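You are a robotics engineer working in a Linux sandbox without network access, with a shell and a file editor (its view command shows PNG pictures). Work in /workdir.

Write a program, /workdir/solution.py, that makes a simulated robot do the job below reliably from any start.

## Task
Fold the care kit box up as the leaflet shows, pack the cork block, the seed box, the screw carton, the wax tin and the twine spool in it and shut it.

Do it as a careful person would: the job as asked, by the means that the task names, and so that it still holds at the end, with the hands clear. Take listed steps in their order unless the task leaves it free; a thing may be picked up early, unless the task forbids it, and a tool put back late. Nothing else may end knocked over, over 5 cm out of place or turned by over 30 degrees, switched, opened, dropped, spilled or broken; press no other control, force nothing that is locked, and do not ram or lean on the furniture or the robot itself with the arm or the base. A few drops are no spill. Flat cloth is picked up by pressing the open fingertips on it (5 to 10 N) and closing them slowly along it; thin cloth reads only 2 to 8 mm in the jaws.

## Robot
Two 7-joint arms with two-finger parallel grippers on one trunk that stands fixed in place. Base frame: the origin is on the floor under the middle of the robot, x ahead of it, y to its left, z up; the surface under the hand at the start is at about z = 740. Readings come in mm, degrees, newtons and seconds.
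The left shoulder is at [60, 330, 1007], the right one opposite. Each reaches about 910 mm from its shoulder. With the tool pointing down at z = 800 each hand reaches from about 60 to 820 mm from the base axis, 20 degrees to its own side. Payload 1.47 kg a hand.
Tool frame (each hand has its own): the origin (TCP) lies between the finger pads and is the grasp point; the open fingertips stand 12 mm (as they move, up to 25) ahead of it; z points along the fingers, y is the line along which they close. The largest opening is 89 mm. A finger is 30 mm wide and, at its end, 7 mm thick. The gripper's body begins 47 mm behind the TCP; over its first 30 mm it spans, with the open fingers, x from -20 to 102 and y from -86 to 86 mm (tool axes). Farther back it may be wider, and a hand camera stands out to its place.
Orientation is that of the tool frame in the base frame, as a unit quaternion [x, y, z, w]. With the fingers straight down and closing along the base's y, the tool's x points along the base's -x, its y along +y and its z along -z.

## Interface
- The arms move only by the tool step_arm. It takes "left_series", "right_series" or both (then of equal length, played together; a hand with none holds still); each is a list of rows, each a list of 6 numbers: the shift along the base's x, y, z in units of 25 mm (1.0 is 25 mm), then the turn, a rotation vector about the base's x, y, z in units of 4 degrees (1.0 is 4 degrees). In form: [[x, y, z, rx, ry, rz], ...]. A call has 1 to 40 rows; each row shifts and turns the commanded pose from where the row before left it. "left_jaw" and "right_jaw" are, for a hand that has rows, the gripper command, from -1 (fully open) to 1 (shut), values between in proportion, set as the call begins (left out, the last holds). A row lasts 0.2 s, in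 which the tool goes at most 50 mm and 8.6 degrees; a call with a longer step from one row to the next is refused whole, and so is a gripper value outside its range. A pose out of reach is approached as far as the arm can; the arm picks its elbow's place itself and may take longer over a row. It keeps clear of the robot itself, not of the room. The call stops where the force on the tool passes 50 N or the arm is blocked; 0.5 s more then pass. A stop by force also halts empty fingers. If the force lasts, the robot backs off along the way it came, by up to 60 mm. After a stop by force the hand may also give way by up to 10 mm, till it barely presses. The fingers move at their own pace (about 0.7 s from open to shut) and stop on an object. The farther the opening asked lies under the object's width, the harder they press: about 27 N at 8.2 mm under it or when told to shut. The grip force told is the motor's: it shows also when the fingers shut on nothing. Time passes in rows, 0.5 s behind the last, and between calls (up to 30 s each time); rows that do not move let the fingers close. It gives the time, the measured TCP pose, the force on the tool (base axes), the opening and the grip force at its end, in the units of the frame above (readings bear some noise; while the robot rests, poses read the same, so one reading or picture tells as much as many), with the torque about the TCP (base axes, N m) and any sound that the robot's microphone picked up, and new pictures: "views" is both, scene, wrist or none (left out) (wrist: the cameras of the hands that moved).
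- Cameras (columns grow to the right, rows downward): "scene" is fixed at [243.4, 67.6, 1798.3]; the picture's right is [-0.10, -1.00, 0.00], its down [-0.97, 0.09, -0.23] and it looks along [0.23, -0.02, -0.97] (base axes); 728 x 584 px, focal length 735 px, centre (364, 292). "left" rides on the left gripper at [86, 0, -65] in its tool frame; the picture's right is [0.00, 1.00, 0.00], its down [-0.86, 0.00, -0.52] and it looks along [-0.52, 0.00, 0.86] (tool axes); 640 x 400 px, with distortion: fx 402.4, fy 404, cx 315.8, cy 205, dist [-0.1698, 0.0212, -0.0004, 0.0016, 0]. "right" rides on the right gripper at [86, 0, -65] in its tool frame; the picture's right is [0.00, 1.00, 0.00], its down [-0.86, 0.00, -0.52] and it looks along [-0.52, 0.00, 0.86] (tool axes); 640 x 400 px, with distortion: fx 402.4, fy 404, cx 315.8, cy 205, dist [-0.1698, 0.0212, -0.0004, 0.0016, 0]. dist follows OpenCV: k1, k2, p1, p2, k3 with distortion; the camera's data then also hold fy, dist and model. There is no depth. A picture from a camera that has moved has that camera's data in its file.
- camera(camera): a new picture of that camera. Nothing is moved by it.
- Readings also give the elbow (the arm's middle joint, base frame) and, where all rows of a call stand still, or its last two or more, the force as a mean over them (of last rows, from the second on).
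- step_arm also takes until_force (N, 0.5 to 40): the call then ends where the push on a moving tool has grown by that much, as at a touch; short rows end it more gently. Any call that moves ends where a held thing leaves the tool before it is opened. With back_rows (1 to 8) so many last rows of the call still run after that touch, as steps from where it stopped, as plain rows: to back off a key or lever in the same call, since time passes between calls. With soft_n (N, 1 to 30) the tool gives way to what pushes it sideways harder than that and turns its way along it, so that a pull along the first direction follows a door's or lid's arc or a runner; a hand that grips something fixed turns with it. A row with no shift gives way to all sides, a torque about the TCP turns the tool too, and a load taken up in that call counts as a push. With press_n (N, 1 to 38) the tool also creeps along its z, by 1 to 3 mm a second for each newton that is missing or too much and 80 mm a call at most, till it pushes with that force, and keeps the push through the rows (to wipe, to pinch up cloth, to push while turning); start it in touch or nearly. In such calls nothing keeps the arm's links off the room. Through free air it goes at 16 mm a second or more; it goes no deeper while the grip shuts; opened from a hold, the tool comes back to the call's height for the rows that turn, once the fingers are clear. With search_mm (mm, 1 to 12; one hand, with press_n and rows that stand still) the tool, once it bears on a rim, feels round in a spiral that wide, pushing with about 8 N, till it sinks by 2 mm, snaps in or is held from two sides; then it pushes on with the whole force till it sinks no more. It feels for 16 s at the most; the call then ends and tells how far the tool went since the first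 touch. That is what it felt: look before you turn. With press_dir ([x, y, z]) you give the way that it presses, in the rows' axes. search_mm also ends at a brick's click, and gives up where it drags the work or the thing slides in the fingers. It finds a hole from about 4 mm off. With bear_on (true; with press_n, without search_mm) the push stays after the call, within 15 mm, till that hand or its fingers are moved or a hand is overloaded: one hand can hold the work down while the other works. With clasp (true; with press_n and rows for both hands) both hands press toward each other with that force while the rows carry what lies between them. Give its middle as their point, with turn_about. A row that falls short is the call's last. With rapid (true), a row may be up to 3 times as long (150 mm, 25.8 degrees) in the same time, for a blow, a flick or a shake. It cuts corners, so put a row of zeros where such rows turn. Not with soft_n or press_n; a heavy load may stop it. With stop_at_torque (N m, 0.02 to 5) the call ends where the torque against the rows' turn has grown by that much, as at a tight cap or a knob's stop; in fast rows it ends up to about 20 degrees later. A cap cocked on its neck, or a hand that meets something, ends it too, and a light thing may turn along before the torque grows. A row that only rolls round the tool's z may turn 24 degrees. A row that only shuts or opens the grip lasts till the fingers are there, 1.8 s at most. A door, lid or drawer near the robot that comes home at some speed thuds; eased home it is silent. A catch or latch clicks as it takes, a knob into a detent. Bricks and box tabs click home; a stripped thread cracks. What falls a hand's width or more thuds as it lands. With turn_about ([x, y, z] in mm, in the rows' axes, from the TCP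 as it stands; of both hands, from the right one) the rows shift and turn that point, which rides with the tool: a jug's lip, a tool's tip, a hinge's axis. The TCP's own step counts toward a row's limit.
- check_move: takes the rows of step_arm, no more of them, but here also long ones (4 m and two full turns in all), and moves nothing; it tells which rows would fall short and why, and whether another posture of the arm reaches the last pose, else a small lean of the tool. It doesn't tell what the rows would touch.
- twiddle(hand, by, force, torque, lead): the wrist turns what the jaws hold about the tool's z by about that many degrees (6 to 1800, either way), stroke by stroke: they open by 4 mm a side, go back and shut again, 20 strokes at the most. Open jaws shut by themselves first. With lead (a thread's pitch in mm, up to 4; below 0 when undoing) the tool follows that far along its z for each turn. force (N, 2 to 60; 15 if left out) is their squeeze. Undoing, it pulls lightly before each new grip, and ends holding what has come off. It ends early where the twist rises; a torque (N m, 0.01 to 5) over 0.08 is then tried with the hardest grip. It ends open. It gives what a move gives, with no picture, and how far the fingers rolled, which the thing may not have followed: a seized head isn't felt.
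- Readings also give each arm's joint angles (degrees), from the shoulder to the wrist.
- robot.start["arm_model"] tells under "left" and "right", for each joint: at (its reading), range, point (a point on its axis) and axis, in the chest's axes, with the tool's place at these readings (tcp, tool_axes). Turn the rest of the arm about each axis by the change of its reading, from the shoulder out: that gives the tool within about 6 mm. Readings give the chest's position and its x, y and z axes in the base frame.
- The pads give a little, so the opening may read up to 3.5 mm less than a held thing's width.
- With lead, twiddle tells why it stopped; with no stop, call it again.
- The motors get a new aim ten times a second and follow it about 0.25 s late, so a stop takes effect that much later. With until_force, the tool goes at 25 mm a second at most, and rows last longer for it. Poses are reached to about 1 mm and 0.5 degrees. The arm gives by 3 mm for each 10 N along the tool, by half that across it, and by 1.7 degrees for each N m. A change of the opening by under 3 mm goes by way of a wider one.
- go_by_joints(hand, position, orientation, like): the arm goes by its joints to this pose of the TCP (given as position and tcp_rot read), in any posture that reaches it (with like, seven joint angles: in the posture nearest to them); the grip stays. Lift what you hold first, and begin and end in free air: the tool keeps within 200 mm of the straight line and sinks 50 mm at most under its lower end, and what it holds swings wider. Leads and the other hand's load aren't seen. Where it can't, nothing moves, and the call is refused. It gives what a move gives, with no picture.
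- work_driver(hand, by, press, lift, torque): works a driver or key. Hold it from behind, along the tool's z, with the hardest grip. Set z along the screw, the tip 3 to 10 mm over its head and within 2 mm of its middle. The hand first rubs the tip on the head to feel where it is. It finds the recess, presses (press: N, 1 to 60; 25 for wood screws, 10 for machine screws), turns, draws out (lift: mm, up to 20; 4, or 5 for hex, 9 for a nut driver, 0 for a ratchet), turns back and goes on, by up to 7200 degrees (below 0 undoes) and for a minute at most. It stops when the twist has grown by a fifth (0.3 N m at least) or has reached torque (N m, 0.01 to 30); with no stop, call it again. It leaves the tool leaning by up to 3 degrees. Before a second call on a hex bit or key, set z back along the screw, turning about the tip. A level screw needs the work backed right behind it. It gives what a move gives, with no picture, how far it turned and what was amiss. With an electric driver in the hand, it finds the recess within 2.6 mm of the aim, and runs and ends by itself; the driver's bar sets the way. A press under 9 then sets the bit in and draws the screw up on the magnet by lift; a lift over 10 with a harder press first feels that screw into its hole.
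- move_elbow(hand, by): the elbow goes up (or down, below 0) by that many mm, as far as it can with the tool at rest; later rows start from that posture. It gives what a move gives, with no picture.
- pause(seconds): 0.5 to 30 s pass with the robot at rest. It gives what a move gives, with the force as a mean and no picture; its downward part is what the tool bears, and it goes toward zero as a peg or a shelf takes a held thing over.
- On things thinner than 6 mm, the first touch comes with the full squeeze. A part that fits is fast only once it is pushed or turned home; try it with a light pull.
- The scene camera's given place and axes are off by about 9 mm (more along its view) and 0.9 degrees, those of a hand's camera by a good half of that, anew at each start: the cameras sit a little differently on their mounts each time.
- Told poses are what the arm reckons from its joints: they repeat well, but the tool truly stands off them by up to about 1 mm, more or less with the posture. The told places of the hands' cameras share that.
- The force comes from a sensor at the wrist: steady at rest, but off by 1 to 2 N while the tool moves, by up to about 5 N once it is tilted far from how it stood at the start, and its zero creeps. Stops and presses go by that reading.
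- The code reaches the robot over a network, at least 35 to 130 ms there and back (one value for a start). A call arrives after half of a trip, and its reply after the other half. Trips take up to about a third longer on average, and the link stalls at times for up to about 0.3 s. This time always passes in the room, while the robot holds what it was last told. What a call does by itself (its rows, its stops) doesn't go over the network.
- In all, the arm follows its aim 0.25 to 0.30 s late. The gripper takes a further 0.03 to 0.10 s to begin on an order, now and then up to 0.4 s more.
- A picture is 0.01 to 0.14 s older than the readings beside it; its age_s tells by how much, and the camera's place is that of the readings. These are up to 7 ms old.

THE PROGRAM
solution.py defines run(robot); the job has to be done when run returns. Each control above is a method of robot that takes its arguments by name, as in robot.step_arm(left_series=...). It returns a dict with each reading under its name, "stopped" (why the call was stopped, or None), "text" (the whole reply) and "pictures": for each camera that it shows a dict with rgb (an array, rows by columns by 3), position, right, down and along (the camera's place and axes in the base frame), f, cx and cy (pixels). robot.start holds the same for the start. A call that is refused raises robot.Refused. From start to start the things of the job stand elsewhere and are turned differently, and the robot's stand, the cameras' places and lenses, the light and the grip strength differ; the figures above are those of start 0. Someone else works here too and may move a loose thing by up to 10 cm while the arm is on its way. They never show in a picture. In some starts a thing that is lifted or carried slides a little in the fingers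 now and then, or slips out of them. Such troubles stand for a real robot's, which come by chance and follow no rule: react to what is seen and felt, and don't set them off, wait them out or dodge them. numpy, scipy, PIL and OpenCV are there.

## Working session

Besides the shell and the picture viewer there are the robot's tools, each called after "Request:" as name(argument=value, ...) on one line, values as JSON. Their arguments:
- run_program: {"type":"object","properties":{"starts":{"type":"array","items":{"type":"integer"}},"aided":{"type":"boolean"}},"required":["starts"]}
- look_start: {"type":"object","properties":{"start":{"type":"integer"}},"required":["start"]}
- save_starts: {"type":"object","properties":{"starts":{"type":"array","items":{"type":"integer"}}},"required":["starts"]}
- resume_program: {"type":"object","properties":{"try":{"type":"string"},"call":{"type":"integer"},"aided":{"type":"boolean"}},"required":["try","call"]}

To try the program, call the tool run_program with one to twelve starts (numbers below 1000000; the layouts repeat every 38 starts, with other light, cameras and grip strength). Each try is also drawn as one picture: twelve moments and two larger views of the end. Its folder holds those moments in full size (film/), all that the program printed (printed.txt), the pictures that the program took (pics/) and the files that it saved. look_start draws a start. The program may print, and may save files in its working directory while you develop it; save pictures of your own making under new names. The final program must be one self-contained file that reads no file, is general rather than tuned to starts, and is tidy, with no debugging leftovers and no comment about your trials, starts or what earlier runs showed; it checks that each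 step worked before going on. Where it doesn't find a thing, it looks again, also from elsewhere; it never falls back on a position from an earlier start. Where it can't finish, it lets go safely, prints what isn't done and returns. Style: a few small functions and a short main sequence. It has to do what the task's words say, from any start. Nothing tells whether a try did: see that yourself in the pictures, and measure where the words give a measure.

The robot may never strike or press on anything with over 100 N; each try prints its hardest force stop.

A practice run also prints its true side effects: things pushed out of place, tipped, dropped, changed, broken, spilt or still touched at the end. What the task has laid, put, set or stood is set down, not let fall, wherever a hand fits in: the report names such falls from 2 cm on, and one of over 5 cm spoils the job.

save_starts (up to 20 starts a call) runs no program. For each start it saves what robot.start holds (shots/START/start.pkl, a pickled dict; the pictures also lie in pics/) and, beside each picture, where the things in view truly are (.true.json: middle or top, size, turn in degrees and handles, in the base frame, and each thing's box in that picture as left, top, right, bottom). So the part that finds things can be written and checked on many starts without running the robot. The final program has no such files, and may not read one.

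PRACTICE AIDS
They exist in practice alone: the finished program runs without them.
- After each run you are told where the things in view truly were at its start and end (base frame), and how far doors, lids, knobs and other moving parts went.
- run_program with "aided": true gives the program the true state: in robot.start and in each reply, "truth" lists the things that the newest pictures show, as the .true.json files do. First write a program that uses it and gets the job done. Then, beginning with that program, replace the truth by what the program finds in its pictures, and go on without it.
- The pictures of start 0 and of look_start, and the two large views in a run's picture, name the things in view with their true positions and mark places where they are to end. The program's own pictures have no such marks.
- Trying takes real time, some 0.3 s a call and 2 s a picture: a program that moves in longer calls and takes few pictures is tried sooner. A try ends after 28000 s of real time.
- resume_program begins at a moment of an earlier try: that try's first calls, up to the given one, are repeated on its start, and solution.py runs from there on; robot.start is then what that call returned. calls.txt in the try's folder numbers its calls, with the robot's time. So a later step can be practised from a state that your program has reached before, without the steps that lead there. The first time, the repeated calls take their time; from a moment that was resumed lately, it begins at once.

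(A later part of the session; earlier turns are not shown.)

```bash
cd /workdir && wc -l src/*.py && cat my/build.sh
```

```text
  278 src/a_rig.py
  187 src/b_view.py
   52 src/c_model.py
   70 src/d_ground.py
  166 src/e_job.py
  290 src/f_fold.py
  166 src/g_goods.py
  192 src/h_pack.py
  132 src/i_shut.py
 1533 total
#!/bin/bash
# usage: build.sh "dict(...)" (dev) or build.sh (final)
cd /workdir; cat src/*.py > solution.py
if [ -n "$1" ]; then echo "DEV = $1" >> solution.py; cat my/hook.py >> solution.py; [ -n "$2" ] && cat $2 >> solution.py; fi
python3 -m pyflakes solution.py 2>/dev/null; python3 -c "exec(open('/workdir/solution.py').read().replace('open(\"log.txt\"','open(\"/tmp/log.txt\"').replace('open(\"pics.jsonl\"','open(\"/tmp/pics.jsonl\"'))"; wc -l solution.py
```

```bash
cd /workdir && cat src/a_rig.py src/b_view.py src/c_model.py
```

```text
"""Fold the care kit box, pack the five goods in it and shut it.

Lengths are in mm, angles in degrees. In the box's frame u runs from the middle
of its base toward the lid, v to the left and w up from the table.
"""
import re
from functools import partial

import cv2
import numpy as np
from scipy.optimize import least_squares
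from scipy.spatial.transform import Rotation

TABLE = 740.0
CARD = 2.7
TIP = 24.5            # shut fingertips, ahead of the TCP
HALF_FINGER = 15.0
WRIST = 240.0         # wrist, behind the TCP
REACH = 700.0         # wrist, from the shoulder
GIVE = 0.95           # of an arm that bears on the table, for each newton
ALONG, ACROSS, UP = np.eye(3)
SIDE = {"left": 1, "right": -1}
OTHER = {"left": "right", "right": "left"}
SLID_OUT = "left the tool"
SHOULDER = {"left": np.array([60.0, 330.0, 1007.0]), "right": np.array([60.0, -330.0, 1007.0])}


class Trouble(Exception):
    """A step of the job could not be done."""


def require(condition, complaint):
    if not condition:
        raise Trouble(complaint)


# ---------------------------------------------------------------- geometry

def unit(vector):
    return np.asarray(vector, float) / np.linalg.norm(vector)


def turn(axis, angle):
    return Rotation.from_rotvec(unit(axis) * np.radians(angle)).as_matrix()


def heading(angle):
    return turn(UP, angle)[:, 0]


def bearing(vector):
    return np.degrees(np.arctan2(vector[1], vector[0]))


def wrap(angle, period=360):
    return (angle + period / 2) % period - period / 2


def down(azimuth):
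    """Tool axes with the fingers straight down and the camera toward this azimuth."""
    return turn(UP, azimuth) @ np.diag([1.0, -1.0, -1.0])


def outward(hand):
    return down(90 * SIDE[hand])


def tip_ahead(gap):
    """How far the fingertips stand ahead of the TCP at this opening."""
    return 25 - 13 * ((gap - 12) / 77) ** 2


class Frame:
    """A place and a heading on the table."""

    def __init__(self, x, y, yaw=0.0):
        self.x, self.y, self.yaw = x, y, yaw
        self.origin = np.array([x, y, TABLE])
        self.axes = turn(UP, yaw)

    def point(self, local):
        return self.origin + np.asarray(local, float) @ self.axes.T

    def local(self, point):
        return (np.asarray(point, float) - self.origin) @ self.axes

    def is_near(self, other, mm, degrees):
        return np.linalg.norm(self.origin - other.origin) < mm and abs(wrap(self.yaw - other.yaw)) < degrees

    def tips(self, local, tool):
        """The pose that has the middle of the shut fingertips at this point."""
        return self.point(local - TIP * tool[:, 2]), self.axes @ tool

    def nose(self, local, tool, ahead=TIP):
        """The pose that has the fingertips' edge that faces away from the camera at this point."""
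        return self.point(local - ahead * tool[:, 2] + HALF_FINGER * tool[:, 0]), self.axes @ tool

    def pad(self, local, tool, gap):
        """The pose that has the tip of the pad that is nearer to the robot at this point."""
        across = tool[:, 1] * np.sign(tool[0, 1])
        return self.point(local - tip_ahead(gap) * tool[:, 2] + gap / 2 * across), self.axes @ tool


ROOM = Frame(0.0, 0.0)


def roll(hand, position, tool):
    """The camera's azimuth, counted from the way that the arm points."""
    return wrap(bearing(tool[:, 0]) - bearing(position - SHOULDER[hand]))


def within_reach(hand, position, tool):
    """Lean the tool about its fingertips as little as the arm's reach needs."""
    tips = position + TIP * tool[:, 2]
    axis = np.cross(UP, SHOULDER[hand] - position)
    for lean in range(26):
        leaned = turn(axis, lean) @ tool
        if np.linalg.norm(tips - (TIP + WRIST) * leaned[:, 2] - SHOULDER[hand]) <= REACH:
            break
    return tips - TIP * leaned[:, 2], leaned


def row(shift, spin=(0, 0, 0)):
    return [*(np.asarray(shift, float) / 25), *(np.asarray(spin, float) / 4)]


STILL = row((0, 0, 0))


# ---------------------------------------------------------------- the robot

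class Rig:
    """The robot, its latest readings and what is known of its hand cameras."""

    def __init__(self, robot):
        self.robot = robot
        self.now = robot.start
        self.mounts = {hand: np.zeros(6) for hand in SIDE}
        self.bearing = {}

    def call(self, control, **arguments):
        self.now = getattr(self.robot, control)(**arguments)
        return self.now["stopped"]

    def pose(self, hand):
        tool = Rotation.from_quat(self.now[hand + "_tcp_rot"]).as_matrix()
        return np.array(self.now[hand + "_position"], float), tool

    def tips(self, hand):
        position, tool = self.pose(hand)
        return position + TIP * tool[:, 2]

    def force(self, hand):
        return np.array(self.now[hand + "_contact_force"], float)

    def gap(self, hand):
        return self.now[hand + "_finger_gap"]

    def wound(self, hand):
        """The wrist's roll as it stands, which may be over half a turn."""
        joint = SIDE[hand] * self.now[hand + "_joint angles"][6]
        return joint + wrap(roll(hand, *self.pose(hand)) - joint)

    def raise_elbow(self, hand):
        """Put the elbow back up if rolling the wrist has swung it out."""
        if abs(self.now[hand + "_joint angles"][2]) > 35:
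            self.call("move_elbow", hand=hand, by=150)

    def look(self, hand):
        self.raise_elbow(hand)
        view = View(self.robot.camera(camera=hand)["pictures"][hand], hand, self.mounts[hand])
        view.hide_fingers(*self.pose(hand), self.gap(hand))
        return view

    def settle(self, hand, position, tool):
        """Go by the joints to a pose, with the elbow up and the wrist unwound."""
        side = SIDE[hand]
        like = [-side * bearing(position - SHOULDER[hand]), 15, 0, 110, 0, 60, side * roll(hand, position, tool)]
        self.call("go_by_joints", hand=hand, position=position.tolist(),
                  orientation=Rotation.from_matrix(tool).as_quat().tolist(), like=[float(a) for a in like])

    def rows(self, paths, mm, degrees):
        """Rows that take each hand through its poses, the hands keeping in step."""
        at = {hand: self.pose(hand) for hand in paths}
        rows = {hand: [] for hand in paths}
        for k in range(max(map(len, paths.values()))):
            legs = {}
            for hand, path in paths.items():
                goal = within_reach(hand, *path[min(k, len(path) - 1)])
                spin = Rotation.from_matrix(goal[1] @ at[hand][1].T).as_rotvec()
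                legs[hand] = goal[0] - at[hand][0], np.degrees(spin)
                at[hand] = goal
            count = 1 + int(max(max(np.linalg.norm(shift) / mm, np.linalg.norm(spin) / degrees)
                                for shift, spin in legs.values()))
            for hand, (shift, spin) in legs.items():
                rows[hand] += [row(shift / count, spin / count)] * count
        return rows

    def play(self, rows, gap=None, per_call=40, **options):
        """Play the rows; tell why they were stopped, if they were."""
        for first in range(0, len(next(iter(rows.values()))), per_call):
            arguments = {hand + "_series": series[first:first + per_call] for hand, series in rows.items()}
            if gap is not None and first == 0:
                arguments.update({hand + "_jaw": float(np.clip(1 - gap / 44.5, -1, 1)) for hand in rows})
            stopped = self.call("step_arm", **arguments, **options)
            if stopped:
                return stopped
        return None

    def attempt(self, paths, mm=40, degrees=8, gap=None, rest=0, **options):
        """Move along the paths; tell why their end was not reached, if it wasn't."""
        self.ease_off(*paths)
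        rows = self.rows(paths, mm, degrees)
        stopped = self.play({hand: series + [STILL] * rest for hand, series in rows.items()}, gap, **options)
        short = max(np.linalg.norm(self.pose(hand)[0] - within_reach(hand, *path[-1])[0]) for hand, path in paths.items())
        return stopped or ("the place is out of reach" if "out of reach" in self.now["text"] and short > 6 else None)

    def move(self, paths, **options):
        """Move along the paths to their end, also when card slides out of the fingers on the way."""
        for _ in range(4):
            stopped = self.attempt(paths, **options)
            if not stopped or SLID_OUT not in stopped:
                break
            for hand, push in self.bearing.items():
                if self.force(hand)[2] < np.linalg.norm(push) / 2:
                    self.bear_on(hand, push)
            paths = {hand: path[np.argmin([np.linalg.norm(pose[0] - self.pose(hand)[0]) for pose in path]):]
                     for hand, path in paths.items()}
        require(not stopped, stopped)

    def lifted(self, hand, height):
        """The hand's pose, raised until its fingertips are at least this high."""
        position, tool = self.pose(hand)
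        return position + UP * max(0, TABLE + height - self.tips(hand)[2]), tool

    def shifted(self, hand, position):
        """The hand's pose at another place, with the wrist's roll kept."""
        start, tool = self.pose(hand)
        return position, turn(UP, bearing(position - SHOULDER[hand]) - bearing(start - SHOULDER[hand])) @ tool

    def swing(self, hand, position, tool, clear=0):
        """A path up to a clear height and over to a pose, the wrist rolling the way that its joint allows."""
        start, now = self.lifted(hand, clear)
        change = roll(hand, position, tool) - self.wound(hand)
        shares = (0, 1 / 3, 2 / 3) if abs(change) > 120 else (0,)
        return {hand: [(start + (position - start) * share, turn(UP, change * share) @ now) for share in shares]
                + [(position, tool)]}

    def grip(self, hand, gap):
        self.play({hand: [STILL] * 4}, gap)
        return self.gap(hand)

    def press(self, hand, newtons, direction, rows, **options):
        """Play the rows while pressing, also on from where card slides out of the fingers."""
        for _ in range(4):
            stopped = self.play({hand: rows}, press_n=newtons, press_dir=unit(direction).tolist(), **options)
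            if not stopped or SLID_OUT not in stopped:
                break
            rows = rows[int(re.search(r"\d+", stopped).group()) - 1:]
        require(not stopped, stopped)

    def bear_on(self, hand, push):
        """Push with this force, or less if that stops the arm, and keep pushing while the other hand works."""
        for push in np.outer((1, 0.88, 0.76), push):
            newtons = float(np.linalg.norm(push))
            stopped = self.play({hand: [STILL] * 9}, press_n=newtons, press_dir=unit(push).tolist(), bear_on=True)
            if not stopped:
                break
        require(not stopped, stopped)
        self.bearing[hand] = push
        require(self.force(hand)[2] > newtons / 2 and abs(self.tips(hand)[2] - TABLE) < 10,
                "the %s hand doesn't hold the box down" % hand)

    def ease_off(self, *hands):
        """Take a lasting push back the way it was put on, so that the fingers don't drag the card."""
        for hand in hands:
            if hand in self.bearing:
                self.play({hand: [row(-GIVE * self.bearing.pop(hand) / 3)] * 3})


# ---------------------------------------------------------------- pictures

class View:
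    """A hand camera's picture; mount corrects the camera's place and axes, in its own axes."""

    def __init__(self, picture, hand, mount):
        self.picture, self.hand = picture, hand
        self.rgb = np.array(picture["rgb"], np.float32)
        self.place(mount)

    def place(self, mount):
        told = np.column_stack([self.picture[axis] for axis in ("right", "down", "along")])
        self.position = self.picture["position"] + told @ mount[:3]
        self.axes = told @ Rotation.from_rotvec(np.radians(mount[3:])).as_matrix()

    def pixels(self, points):
        seen = (points - self.position) @ self.axes
        depth = np.maximum(seen[..., 2], 1.0)
        x, y = seen[..., 0] / depth, seen[..., 1] / depth
        k1, k2, p1, p2, k3 = self.picture["dist"]
        r = np.minimum(x * x + y * y, 1.6)
        bend = 1 + r * (k1 + r * (k2 + r * k3))
        column = x * bend + 2 * p1 * x * y + p2 * (r + 2 * x * x)
        line = y * bend + 2 * p2 * x * y + p1 * (r + 2 * y * y)
        return np.stack([self.picture["cx"] + self.picture["f"] * column,
                         self.picture["cy"] + self.picture["fy"] * line], -1)

    def hide_fingers(self, position, tool, gap):
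        for side in (-1, 1):
            for wide, thick, end in ((18, 10, tip_ahead(gap) + 2), (10, 17, tip_ahead(gap) - 7)):
                corners = np.array([(x, side * y, z) for x in (-wide, wide) for y in (gap / 2 - 3, gap / 2 + thick)
                                    for z in (-25, end)])
                outline = cv2.convexHull(self.pixels(position + corners @ tool.T).astype(np.int32))
                cv2.fillConvexPoly(self.rgb, outline, (np.nan,) * 3)

    def colours(self, points, blur=0.7):
        """The colours at a 2-D array of points; NaN where the picture doesn't show them."""
        pixels = np.clip(self.pixels(points), -50, 5000).astype(np.float32)
        smooth = cv2.GaussianBlur(self.rgb, (0, 0), blur)
        return cv2.remap(smooth, pixels, None, cv2.INTER_LINEAR, borderValue=(np.nan,) * 3)

    def brightness(self, points, blur=0.7):
        return self.colours(points, blur).mean(-1) + 10


def tint(colours):
    """Warmth, greenness and lightness, on a log scale."""
    red, green, blue = np.moveaxis(np.log(colours + 5), -1, 0)
    return np.stack([red - blue, green - (red + blue) / 2, (red + green + blue) / 3], -1)


def grid(xs, ys, height):
    return np.stack(np.broadcast_arrays(xs[:, None], ys[None, :], TABLE + height), -1)


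# ---------------------------------------------------------------- finding outlines

# Card is lighter than the table, and yellower than the floor.
CARD_SHADES = np.array([(1 / 3, 1 / 3, 1 / 3), (0.7, 0.7, -0.9), (1, 0, -1)]).T


def edge_points(lines, height=CARD, spacing=7):
    """Rows of point and normal along lines (u0, v0, u1, v1) that have the brighter side on their left."""
    rows = []
    for u0, v0, u1, v1 in lines:
        count = max(1, round(np.hypot(u1 - u0, v1 - v0) / spacing))
        for share in (np.arange(count) + 0.5) / count:
            rows.append([u0 + share * (u1 - u0), v0 + share * (v1 - v0), height, *unit([v1 - v0, u0 - u1, 0])])
    return np.array(rows)


def on_side(hand, edges):
    """Edges on the left of the box, or their twins on the right."""
    return edges * np.tile([1, SIDE[hand], 1], 2)


def both_sides(edges):
    return np.vstack([on_side(hand, edges) for hand in SIDE])


def slopes(views, xs, ys, height):
    """How clearly the level plane at this height gets brighter along x and along y."""
    total, count = 0.0, 0.0
    for view in views:
        colours = view.colours(grid(xs, ys, height), blur=0.7 * (xs[1] - xs[0]))
        light = np.log(np.maximum(colours @ CARD_SHADES[:, 1], 0) + 10)
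        slope = np.array(np.gradient(light))
        slope /= np.hypot(*slope) + 0.08
        total, count = total + np.nan_to_num(slope), count + np.isfinite(slope)
    return (total / np.maximum(count, 1)).astype(np.float32)


def search(views, edges, around, span, yaws, step):
    """The frame, within span of a place, in which the pictures show these edges best."""
    inner = int(span / step)
    outer = inner + int(np.hypot(edges[:, 0], edges[:, 1]).max() / step) + 2
    offsets = step * np.arange(-outer, outer + 1)
    maps = {w: slopes(views, around.x + offsets, around.y + offsets, w) for w in set(edges[:, 2])}
    best, size = (-np.inf, None), 2 * inner + 1
    for yaw in yaws:
        axes = turn(UP, yaw)
        cells = np.round(edges[:, :3] @ axes.T / step).astype(int) + outer - inner
        score = np.zeros((size, size), np.float32)
        for (i, j, _), (nx, ny, _), w in zip(cells, (edges[:, 3:] @ axes.T).tolist(), edges[:, 2]):
            score -= nx * maps[w][0, i:i + size, j:j + size] + ny * maps[w][1, i:i + size, j:j + size]
        i, j = np.unravel_index(score.argmax(), score.shape)
        if score[i, j] > best[0]:
            best = score[i, j], Frame(around.x + (i - inner) * step, around.y + (j - inner) * step, yaw)
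    return best[1]


def trace(view, edges, frame, window):
    """For each edge point: how far along its normal the edge shows (NaN if it doesn't), and if it is in sight."""
    steps = np.arange(-window - 1.5, window + 1.6, 0.25)
    lines = edges[:, None, :3] + steps[:, None] * edges[:, None, 3:]
    along = np.cross(edges[:, None, 3:], UP)
    colours = np.mean([view.colours(frame.point(lines + shift * along)) for shift in (-2.4, -1.2, 0, 1.2, 2.4)], 0)
    in_sight = np.isfinite(colours).all((1, 2))
    shades = np.maximum(np.nan_to_num(colours) @ CARD_SHADES, 0) + 12
    inside, outside = shades[:, :-12], shades[:, 12:]
    peak = (inside - outside + shades[:, 4:-8] - shades[:, 8:-4]).max(-1).argmax(1)
    clear = (inside / outside).max(-1)[np.arange(len(peak)), peak] > 1.1
    found = in_sight & clear & (peak > 0) & (peak < inside.shape[1] - 1)
    return np.where(found, steps[peak + 6], np.nan), in_sight & (shades[..., 0].max(1) > 55)


def refine(views, edges, frame, mounts=None, windows=(4, 2.5)):
    """Fit the frame to the traced edges; with mounts given, fit the cameras' mounts as well."""
    hands = list(mounts or ())
    for window in windows:
        marks = []
        for view in views:
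            offset = trace(view, edges, frame, window)[0]
            model, offset = edges[np.isfinite(offset)], offset[np.isfinite(offset), None]
            spots = model[:, :3] + offset * model[:, 3:]
            pixels = view.pixels(frame.point(spots))
            along = view.pixels(frame.point(spots + np.cross(model[:, 3:], UP))) - pixels
            across = along[:, ::-1] * [1, -1] / np.linalg.norm(along, axis=1, keepdims=True)
            marks.append((view, model[:, :3], pixels, across))

        def misfit(values):
            for k, hand in enumerate(hands):
                for view in views:
                    if view.hand == hand:
                        view.place(values[3 + 6 * k:9 + 6 * k])
            moved = Frame(*values[:3])
            errors = [((view.pixels(moved.point(points)) - pixels) * across).sum(1)
                      for view, points, pixels, across in marks]
            return np.concatenate(errors + [(values - first) * inertia])

        first = np.concatenate([[frame.x, frame.y, frame.yaw]] + [mounts[hand] for hand in hands])
        inertia = np.repeat([0.05] + [0.3, 1] * len(hands), 3)
        values = least_squares(misfit, first, loss="cauchy", f_scale=window / 3, x_scale="jac").x
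        misfit(values)
        frame = Frame(*values[:3])
        for k, hand in enumerate(hands):
            mounts[hand] = values[3 + 6 * k:9 + 6 * k]
    return frame


def agreement(views, edges, frame):
    """The share of the edge points in sight that lie on an edge, in the direction where it is least."""
    matched, seen = np.zeros(2), np.zeros(2)
    for view in views:
        offset, in_sight = trace(view, edges, frame, 3.5)
        matched += (edges[np.abs(np.nan_to_num(offset, nan=9)) < 1.8, 3:5] ** 2).sum(0)
        seen += (edges[in_sight, 3:5] ** 2).sum(0)
    return (matched / np.maximum(seen, 8)).min()


def shows(view, edges, frame, within=3):
    """Whether the picture shows most of these edges."""
    return np.mean(np.abs(np.nan_to_num(trace(view, edges, frame, within + 1)[0], nan=99)) < within) > 0.5


def fold_angle(view, frame, hinge, out, up, spots, least, sign=1):
    """How far a panel is folded from out toward up: where its edge, swung through the picture, meets a step in light.

    The spots on its edge are given as lengths along the hinge and away from it. With no step, the least angle is told.
    """
    angles = np.arange(least - 2, 120)
    arc = np.outer(np.cos(np.radians(angles)), out) + np.outer(np.sin(np.radians(angles)), up)
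    light = view.brightness(frame.point([hinge + along * np.cross(out, up) + away * arc for along, away in spots]))
    steps = sign * np.nan_to_num(light[:, 4:] - light[:, :-4]).mean(0)
    return angles[2 + steps.argmax()] if steps.max() > 14 else least


# ---------------------------------------------------------------- the box

# The left half of each panel's cut edge while it lies flat.
CUTS = {
    "flap": edge_points([(290.6, 0, 290.6, 79), (287.9, 81.7, 256.8, 92.2)]),
    "wing": edge_points([(247.6, 101.7, 236.7, 129.6), (231.7, 132.2, 162.7, 132.2),
                         (158.8, 130.4, 146.7, 124), (146.7, 124, 134.2, 115.1)]),
    "back wall": edge_points([(115, 101.7, 78, 101.7)]),
    "front wall": edge_points([(-78, 101.7, -115, 101.7)]),
    "back ear": edge_points([(121.9, 116, 121.9, 132), (117.3, 135.2, 101.1, 143.2), (97, 142.9, 72, 142.9)]),
    "side": edge_points([(69, 145, -69, 145)]),
    "front ear": edge_points([(-73, 142.9, -104, 142.9), (-108.1, 142.1, -124.1, 134.1), (-126.4, 132, -126.4, 107)]),
    "inner wall": edge_points([(-129.3, 98.7, -163.3, 96.2), (-164.8, 95, -164.8, 76),
                               (-167.8, 70, -167.8, 42), (-164.8, 36, -164.8, 0)]),
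    "slot": edge_points([(-65, 73, -65, 40), (-69.4, 40, -69.4, 73)]),
}
BEHIND_EARS = ("front wall", "back wall")
BLANK = both_sides(np.vstack([cut for panel, cut in CUTS.items() if panel not in BEHIND_EARS]))
BREADTH = (-168, -127, -126, 120, 238, 256, 291), (100, 102, 147, 147, 135, 96, 84)
# What the left camera sees of the folded tray: the front wall's top, and the near side's top and foot.
WALL_TOP = edge_points([(-75.4, 90, -75.4, -90), (-68.1, -90, -68.1, 90)], height=46, spacing=14)
WALL_MIDDLE = WALL_TOP[np.abs(WALL_TOP[:, 1]) < 45]
TRAY = np.vstack([WALL_TOP, edge_points([(62, 103, -60, 103)], height=44.8),
                  edge_points([(62, 101.5, -60, 101.5)], height=0, spacing=12)])
BACK_HINGE = np.array([74, 0, CARD / 2])
FLAP_HINGE = np.array([256, 0, CARD / 2])
WALL, LID, FLAP = 43.3, 138.7, 35.0


def slant(angle):
    """The direction that rises from u toward w by this angle."""
    return np.array([np.cos(np.radians(angle)), 0, np.sin(np.radians(angle))])


def on_lid(angle, along):
    """The point this far along the lid's outer face, the lid folded by this angle on an upright back wall."""
    return BACK_HINGE + WALL * slant(90.5) + along * slant(90.5 + angle) + CARD / 2 * slant(0.5 + angle)


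def flanks(*lines):
    """Points along lines on the left of the box, and their twins on the right."""
    return both_sides(edge_points(lines, height=0))[:, :3]


WALLS = flanks((-70, 0, -70, 102), (-70, 102, 70, 102), (70, 102, 70, 60))

# What the box and the hands need of the table at each stage.
TRAY_ROOM = np.vstack([BLANK[:, :3], flanks((20, 178, -20, 178))])
LID_ROOM = flanks((-76, 110, 130, 110), (130, 132, 290, 132), (180, 166, 216, 166), (290, 50, 420, 50))
PACKING_ROOM = flanks((-76, 112, 80, 112), (90, 150, 215, 150), (215, 60, 360, 60))
```

```bash
cd /workdir && cat src/d_ground.py src/e_job.py
```

```text
# ---------------------------------------------------------------- the table

class Ground:
    """The table as the survey shows it: its wood's colour, its front edge and the room between things."""

    STEP = 4.0
    RIM = 8.0         # of a thing, that may pass for wood
    XS, YS = np.arange(200, 1000, STEP), np.arange(-720, 640, STEP)

    def __init__(self, views, blank):
        beside = blank.point(BLANK[:, :3] + 12 * BLANK[:, 3:])[None]
        self.wood = {hand: np.nanmedian([tint(view.colours(beside)) for view in views if view.hand == hand], (0, 1, 2))
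                     for hand in SIDE}
        cells = grid(self.XS, self.YS, 0)
        tints = np.array([tint(view.colours(cells, blur=2)) - self.wood[view.hand] for view in views])
        seen = np.isfinite(tints[..., 0]).sum(0)
        bare = ((tints[..., 0] > -0.17) & (np.abs(tints[..., 1]) < 0.11)).sum(0) >= 0.4 * seen
        u, v, _ = np.moveaxis(blank.local(cells), -1, 0)
        counted = (seen > 0) & ((np.abs(u - 62) > 235) | (np.abs(v) > 150))
        share = (bare & counted).sum(1) / np.maximum(counted.sum(1), 1)
        first = 3 + np.argmax((share[6:] + share[5:-1] - share[1:-5] - share[:-6])[:80])
        self.edge = self.XS[first]
        bare[:first + 3] = True
        card = (np.abs(u - 62) < 232) & (np.abs(v) < np.interp(u, *BREADTH))
        unlike = np.abs(tints - np.nanmedian(tints[:, card], (0, 1)))
        bare |= card & (((unlike[..., 0] < 0.35) & (unlike[..., 1] < 0.18)).sum(0) >= 0.4 * seen)
        cores = cv2.morphologyEx((~bare).astype(np.uint8), cv2.MORPH_OPEN, np.ones((5, 5)))
        things = cv2.morphologyEx(cv2.dilate(cores, np.ones((7, 7))) & ~bare, cv2.MORPH_CLOSE, np.ones((15, 15)))
        self.room = self.STEP * (cv2.distanceTransform(1 - things, cv2.DIST_L2, 5)
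                                 - cv2.distanceTransform(things, cv2.DIST_L2, 5)) - self.RIM

    def block(self, point):
        """Note that a finger has met a thing here."""
        distance = np.hypot(self.XS[:, None] - point[0], self.YS[None, :] - point[1])
        self.room = np.minimum(self.room, distance - HALF_FINGER - self.RIM)

    def clearance(self, points):
        """How far these points are from the nearest thing; below 0 inside one."""
        i = np.clip(np.round((points[..., 0] - self.XS[0]) / self.STEP).astype(int), 0, len(self.XS) - 1)
        j = np.clip(np.round((points[..., 1] - self.YS[0]) / self.STEP).astype(int), 0, len(self.YS) - 1)
        return self.room[i, j]

    def place(self, x, outline):
        """The frame at this x that keeps the outline clear of things, as near to both arms as may be."""
        def cost(frame):
            return abs(frame.y + 140) + 10 * max(0, 10 - self.clearance(frame.point(outline)).min())
        return min((Frame(x, y) for y in np.arange(-320, -60, self.STEP)), key=cost)

    def skirt(self, start, shift, spin):
        """The frame that is shifted and turned so much from start, set aside as the things on the way ask."""
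        def cost(aside):
            x, y = np.array([start.x, start.y]) + shift + aside
            frames = [Frame(start.x + part * (x - start.x), start.y + part * (y - start.y), start.yaw + part * spin)
                      for part in (0.5, 1)]
            overlap = sum(max(0, 10 - self.clearance(frame.point(BLANK[::3, :3])).min()) for frame in frames)
            return np.linalg.norm(aside) + 10 * overlap + 10 * max(0, self.edge + 40 - x), frames[1]
        asides = [np.array([dx, dy]) for dx in range(-80, 81, 10) for dy in range(-80, 81, 10) if np.hypot(dx, dy) < 81]
        return min(map(cost, asides), key=lambda pair: pair[0])[1]

    def waypoint(self, start, goal):
        """Where to slide the blank next: straight out from under a thing that lies on it, or else toward the goal."""
        if self.clearance(start.point(BLANK[:, :3])).min() < -20:
            free = self.skirt(start, 0, 0)
            if not free.is_near(start, 25, 1):
                return free
        shift, spin = (goal.origin - start.origin)[:2], wrap(goal.yaw - start.yaw)
        share = min(1, 110 / (np.linalg.norm(shift) + 1e-6), 25 / (abs(spin) + 1e-6))
        return goal if share == 1 else self.skirt(start, share * shift, share * spin)


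# ---------------------------------------------------------------- the job's state

TRAVEL = 66           # fingertips pass over everything that stands on the table
LOOK = 146
FORWARD, BACKWARD = down(0), down(180)
SURVEY = {"right": [(400, -200, 275, 180), (480, -120, 195, 90), (560, -200, 235, 0), (500, -260, 125, -90)],
          "left": [(420, 200, 275, 180), (400, -80, 235, 180), (450, -150, 155, -90), (520, -60, 195, 0),
                   (500, -40, 115, 90)]}
PARKED = {"right": ROOM.tips((480, -480, 180), outward("right")), "left": ROOM.tips((480, 200, 180), outward("left"))}


class Job:
    """The robot, the table, where the box stands and what has been done to it."""

    def __init__(self, robot):
        self.rig = Rig(robot)
        self.ground = None
        self.box = self.station = ROOM
        self.placing = None
        self.flat = {(panel, hand) for panel in CUTS if panel not in BEHIND_EARS for hand in SIDE}
        self.goods = {data[0]: Good(*data) for data in GOODS}

    def edges(self, hand):
        """The box's edges that this hand's camera can go by."""
        flat = [on_side(side, CUTS[panel]) for panel, side in sorted(self.flat)]
        return np.vstack(flat + ([] if ("slot", hand) in self.flat else [on_side(hand, TRAY)]))

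    def lift(self, *panels, hands=tuple(SIDE)):
        """Note that these panels no longer lie flat."""
        self.flat -= {(panel, hand) for panel in panels for hand in hands}

    def lies_flat(self, view, panel):
        return shows(view, on_side(view.hand, CUTS[panel]), self.box)

    def is_moved(self):
        return not self.box.is_near(self.station, 25, 8)

    def go(self, hand, points, tool=None, **options):
        """Take the fingertips through points of the box's frame."""
        tool = outward(hand) if tool is None else tool
        self.rig.move({hand: [self.box.tips(point, tool) for point in points]}, **options)

    def rise(self, *hands, height=TRAVEL):
        self.rig.move({hand: [self.rig.lifted(hand, height)] for hand in hands})

    def hover(self, hand, u, v, height=LOOK):
        """The path up and over to a place beside or above the box; the hand turns with the box only so far."""
        tool = turn(UP, np.clip(self.box.yaw, -25, 25) - self.box.yaw) @ outward(hand)
        return self.rig.swing(hand, *self.box.tips((u, v, height), tool), clear=TRAVEL)

    def recognise(self, view):
        """Find the box anew in a picture: near where it stood and, unless it is right there, farther off too."""
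        edges, best, found = self.edges(view.hand), 0.5, None
        for span, spin, step, doubt in ((12, 5, 1.5, 0), (140, 45, 3, 0.12)):
            yaws = self.box.yaw + np.arange(-spin, spin + 0.1, step / 2)
            frame = refine([view], edges, search([view], edges, self.box, span, yaws, step))
            quality = agreement([view], edges, frame) - doubt
            if quality > best:
                best, found = quality, frame
            if found and (best > 0.88 or found.is_near(self.box, 4, 1.5)):
                break
        self.box = found or self.box
        return bool(found)

    def locate(self, hand, u, v):
        """Look at the box from above this place, and from higher up if it doesn't show."""
        for height in (LOOK, LOOK + 60, LOOK + 120):
            self.rig.move(self.hover(hand, u, v, height), gap=0)
            view = self.rig.look(hand)
            if self.recognise(view):
                return view
        raise Trouble("the box is not to be seen")

    def confirm(self, hand, u, v):
        view = self.locate(hand, u, v)
        require(not self.is_moved(), "the box has been moved")
        return view

    def bear_on(self, hand, newtons, against=(0, 0, 0)):
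        """Press down and keep pressing; the slant toward the shoulder makes up for the arm's give."""
        inward = unit((SHOULDER[hand] - self.rig.tips(hand)) * [1, 1, 0])
        self.rig.bear_on(hand, newtons * unit(0.33 * inward + self.box.axes @ against - UP))

    def pin(self, hand, look, spot, against=(0, 0, 0), lean=0):
        """Look with one hand, and pin the box down with the other, braced against the push that is to come."""
        other = OTHER[hand]
        self.rig.move(self.hover(hand, *look) | self.hover(other, *spot, TRAVEL), gap=0)
        self.confirm(hand, *look)
        self.go(other, [(*spot, TRAVEL), (*spot, 8.5)], turn(ACROSS, -lean) @ outward(other), mm=20)
        self.bear_on(other, 35, against)
        return self.confirm(hand, *look)


# ---------------------------------------------------------------- finding and placing the blank

def survey(job):
    """Look at the table with both hands; find the blank, the cameras' mounts and the free room."""
    rig = job.rig
    for shift in ((0, 0, 0), (40, 40, 30)):
        poses = {hand: [ROOM.tips(np.add(stop[:3], shift), down(stop[3])) for stop in SURVEY[hand]] for hand in SIDE}
        for hand in SIDE:
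            rig.settle(hand, *poses[hand][0])
        views = []
        for hand in ("right", "left"):
            for pose in poses[hand]:
                rig.move({hand: [pose]}, gap=89)
                views.append(rig.look(hand))
            if hand == "right":
                rig.move({hand: [PARKED[hand]]})
        blank = search(views, BLANK[::2], Frame(540, -100), 320, range(-180, 180, 3), 4)
        blank = refine(views, BLANK, blank, rig.mounts, windows=(10, 7, 4, 2.5, 2))
        if all(agreement([view for view in views if view.hand == hand], BLANK, blank) > 0.5 for hand in SIDE):
            job.box, job.station, job.ground = blank, blank, Ground(views, blank)
            return
        rig.mounts = {hand: np.zeros(6) for hand in SIDE}
    raise Trouble("the flat box is not to be seen")


def slide_blank(job, goal):
    """Slide the blank under two fingertips that press on its small panels, in short strokes so that the push stays even."""
    spots = [(u, v * SIDE[hand], 0) for panel, u, v in (("front ear", -98, 123), ("back ear", 96, 123), ("wing", 198, 114))
             for hand in SIDE if (panel, hand) in job.flat]

    def cost(pair):
        left, right = (np.array([job.box.point(spot), goal.point(spot)]) for spot in pair)
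        far = max(np.linalg.norm(left - SHOULDER["left"], axis=1).max(), np.linalg.norm(right - SHOULDER["right"], axis=1).max())
        overhang = job.ground.edge + 28 - min(left[:, 0].min(), right[:, 0].min())
        crowding = 150 - (left[:, 1] - right[:, 1]).min()
        return max(far, 700) - 0.3 * np.linalg.norm(left[0] - right[0]) + 20 * max(0, overhang, crowding)

    pair = dict(zip(SIDE, min(((left, right) for left in spots for right in spots), key=cost)))

    def poses(frame, height):
        return {hand: ROOM.tips(frame.point(spot) + UP * (height - TABLE), outward(hand)) for hand, spot in pair.items()}

    job.rig.move({hand: [job.rig.lifted(hand, TRAVEL), poses(job.box, TRAVEL)[hand], poses(job.box, 18)[hand]]
                  for hand in pair}, gap=0)
    job.rig.move({hand: [pose] for hand, pose in poses(job.box, 6).items()}, mm=5)
    way = [Frame(job.box.x + part * (goal.x - job.box.x), job.box.y + part * (goal.y - job.box.y),
                 job.box.yaw + part * wrap(goal.yaw - job.box.yaw)) for part in (0.5, 1)]
    rows = job.rig.rows({hand: [poses(frame, 6)[hand] for frame in way] for hand in pair}, mm=8, degrees=3)
    job.rig.play({hand: [STILL] * 6 + series for hand, series in rows.items()},
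                 per_call=3, press_n=14, press_dir=[0, 0, -1])
    job.box = goal
    job.rise(*pair)


def place_blank(job):
    """Bring the blank square in front of the robot, where both hands reach all round it."""
    goal = job.ground.place(max(460, job.ground.edge + 68), TRAY_ROOM)
    for _ in range(12):
        room = [job.ground.clearance(frame.point(TRAY_ROOM)).min() for frame in (job.box, goal)]
        if job.box.is_near(goal, 16, 4) and room[0] > min(0, room[1] - 8):
            return
        slide_blank(job, job.ground.waypoint(job.box, goal))
        job.locate("right", *job.box.local(job.box.point((40, 0, 0)) - 130 * ACROSS)[:2])
    require(job.box.is_near(goal, 30, 10), "the flat box doesn't slide into reach")


def true_cameras(job):
    """Fit the cameras' mounts once more, from where they look while the hands work."""
    job.rig.move(job.hover("left", 0, 135) | job.hover("right", 0, -135))
    views = [job.confirm(hand, 0, 135 * SIDE[hand]) for hand in SIDE]
    job.box = refine(views, BLANK, job.box, job.rig.mounts, windows=(5, 3, 2))
```

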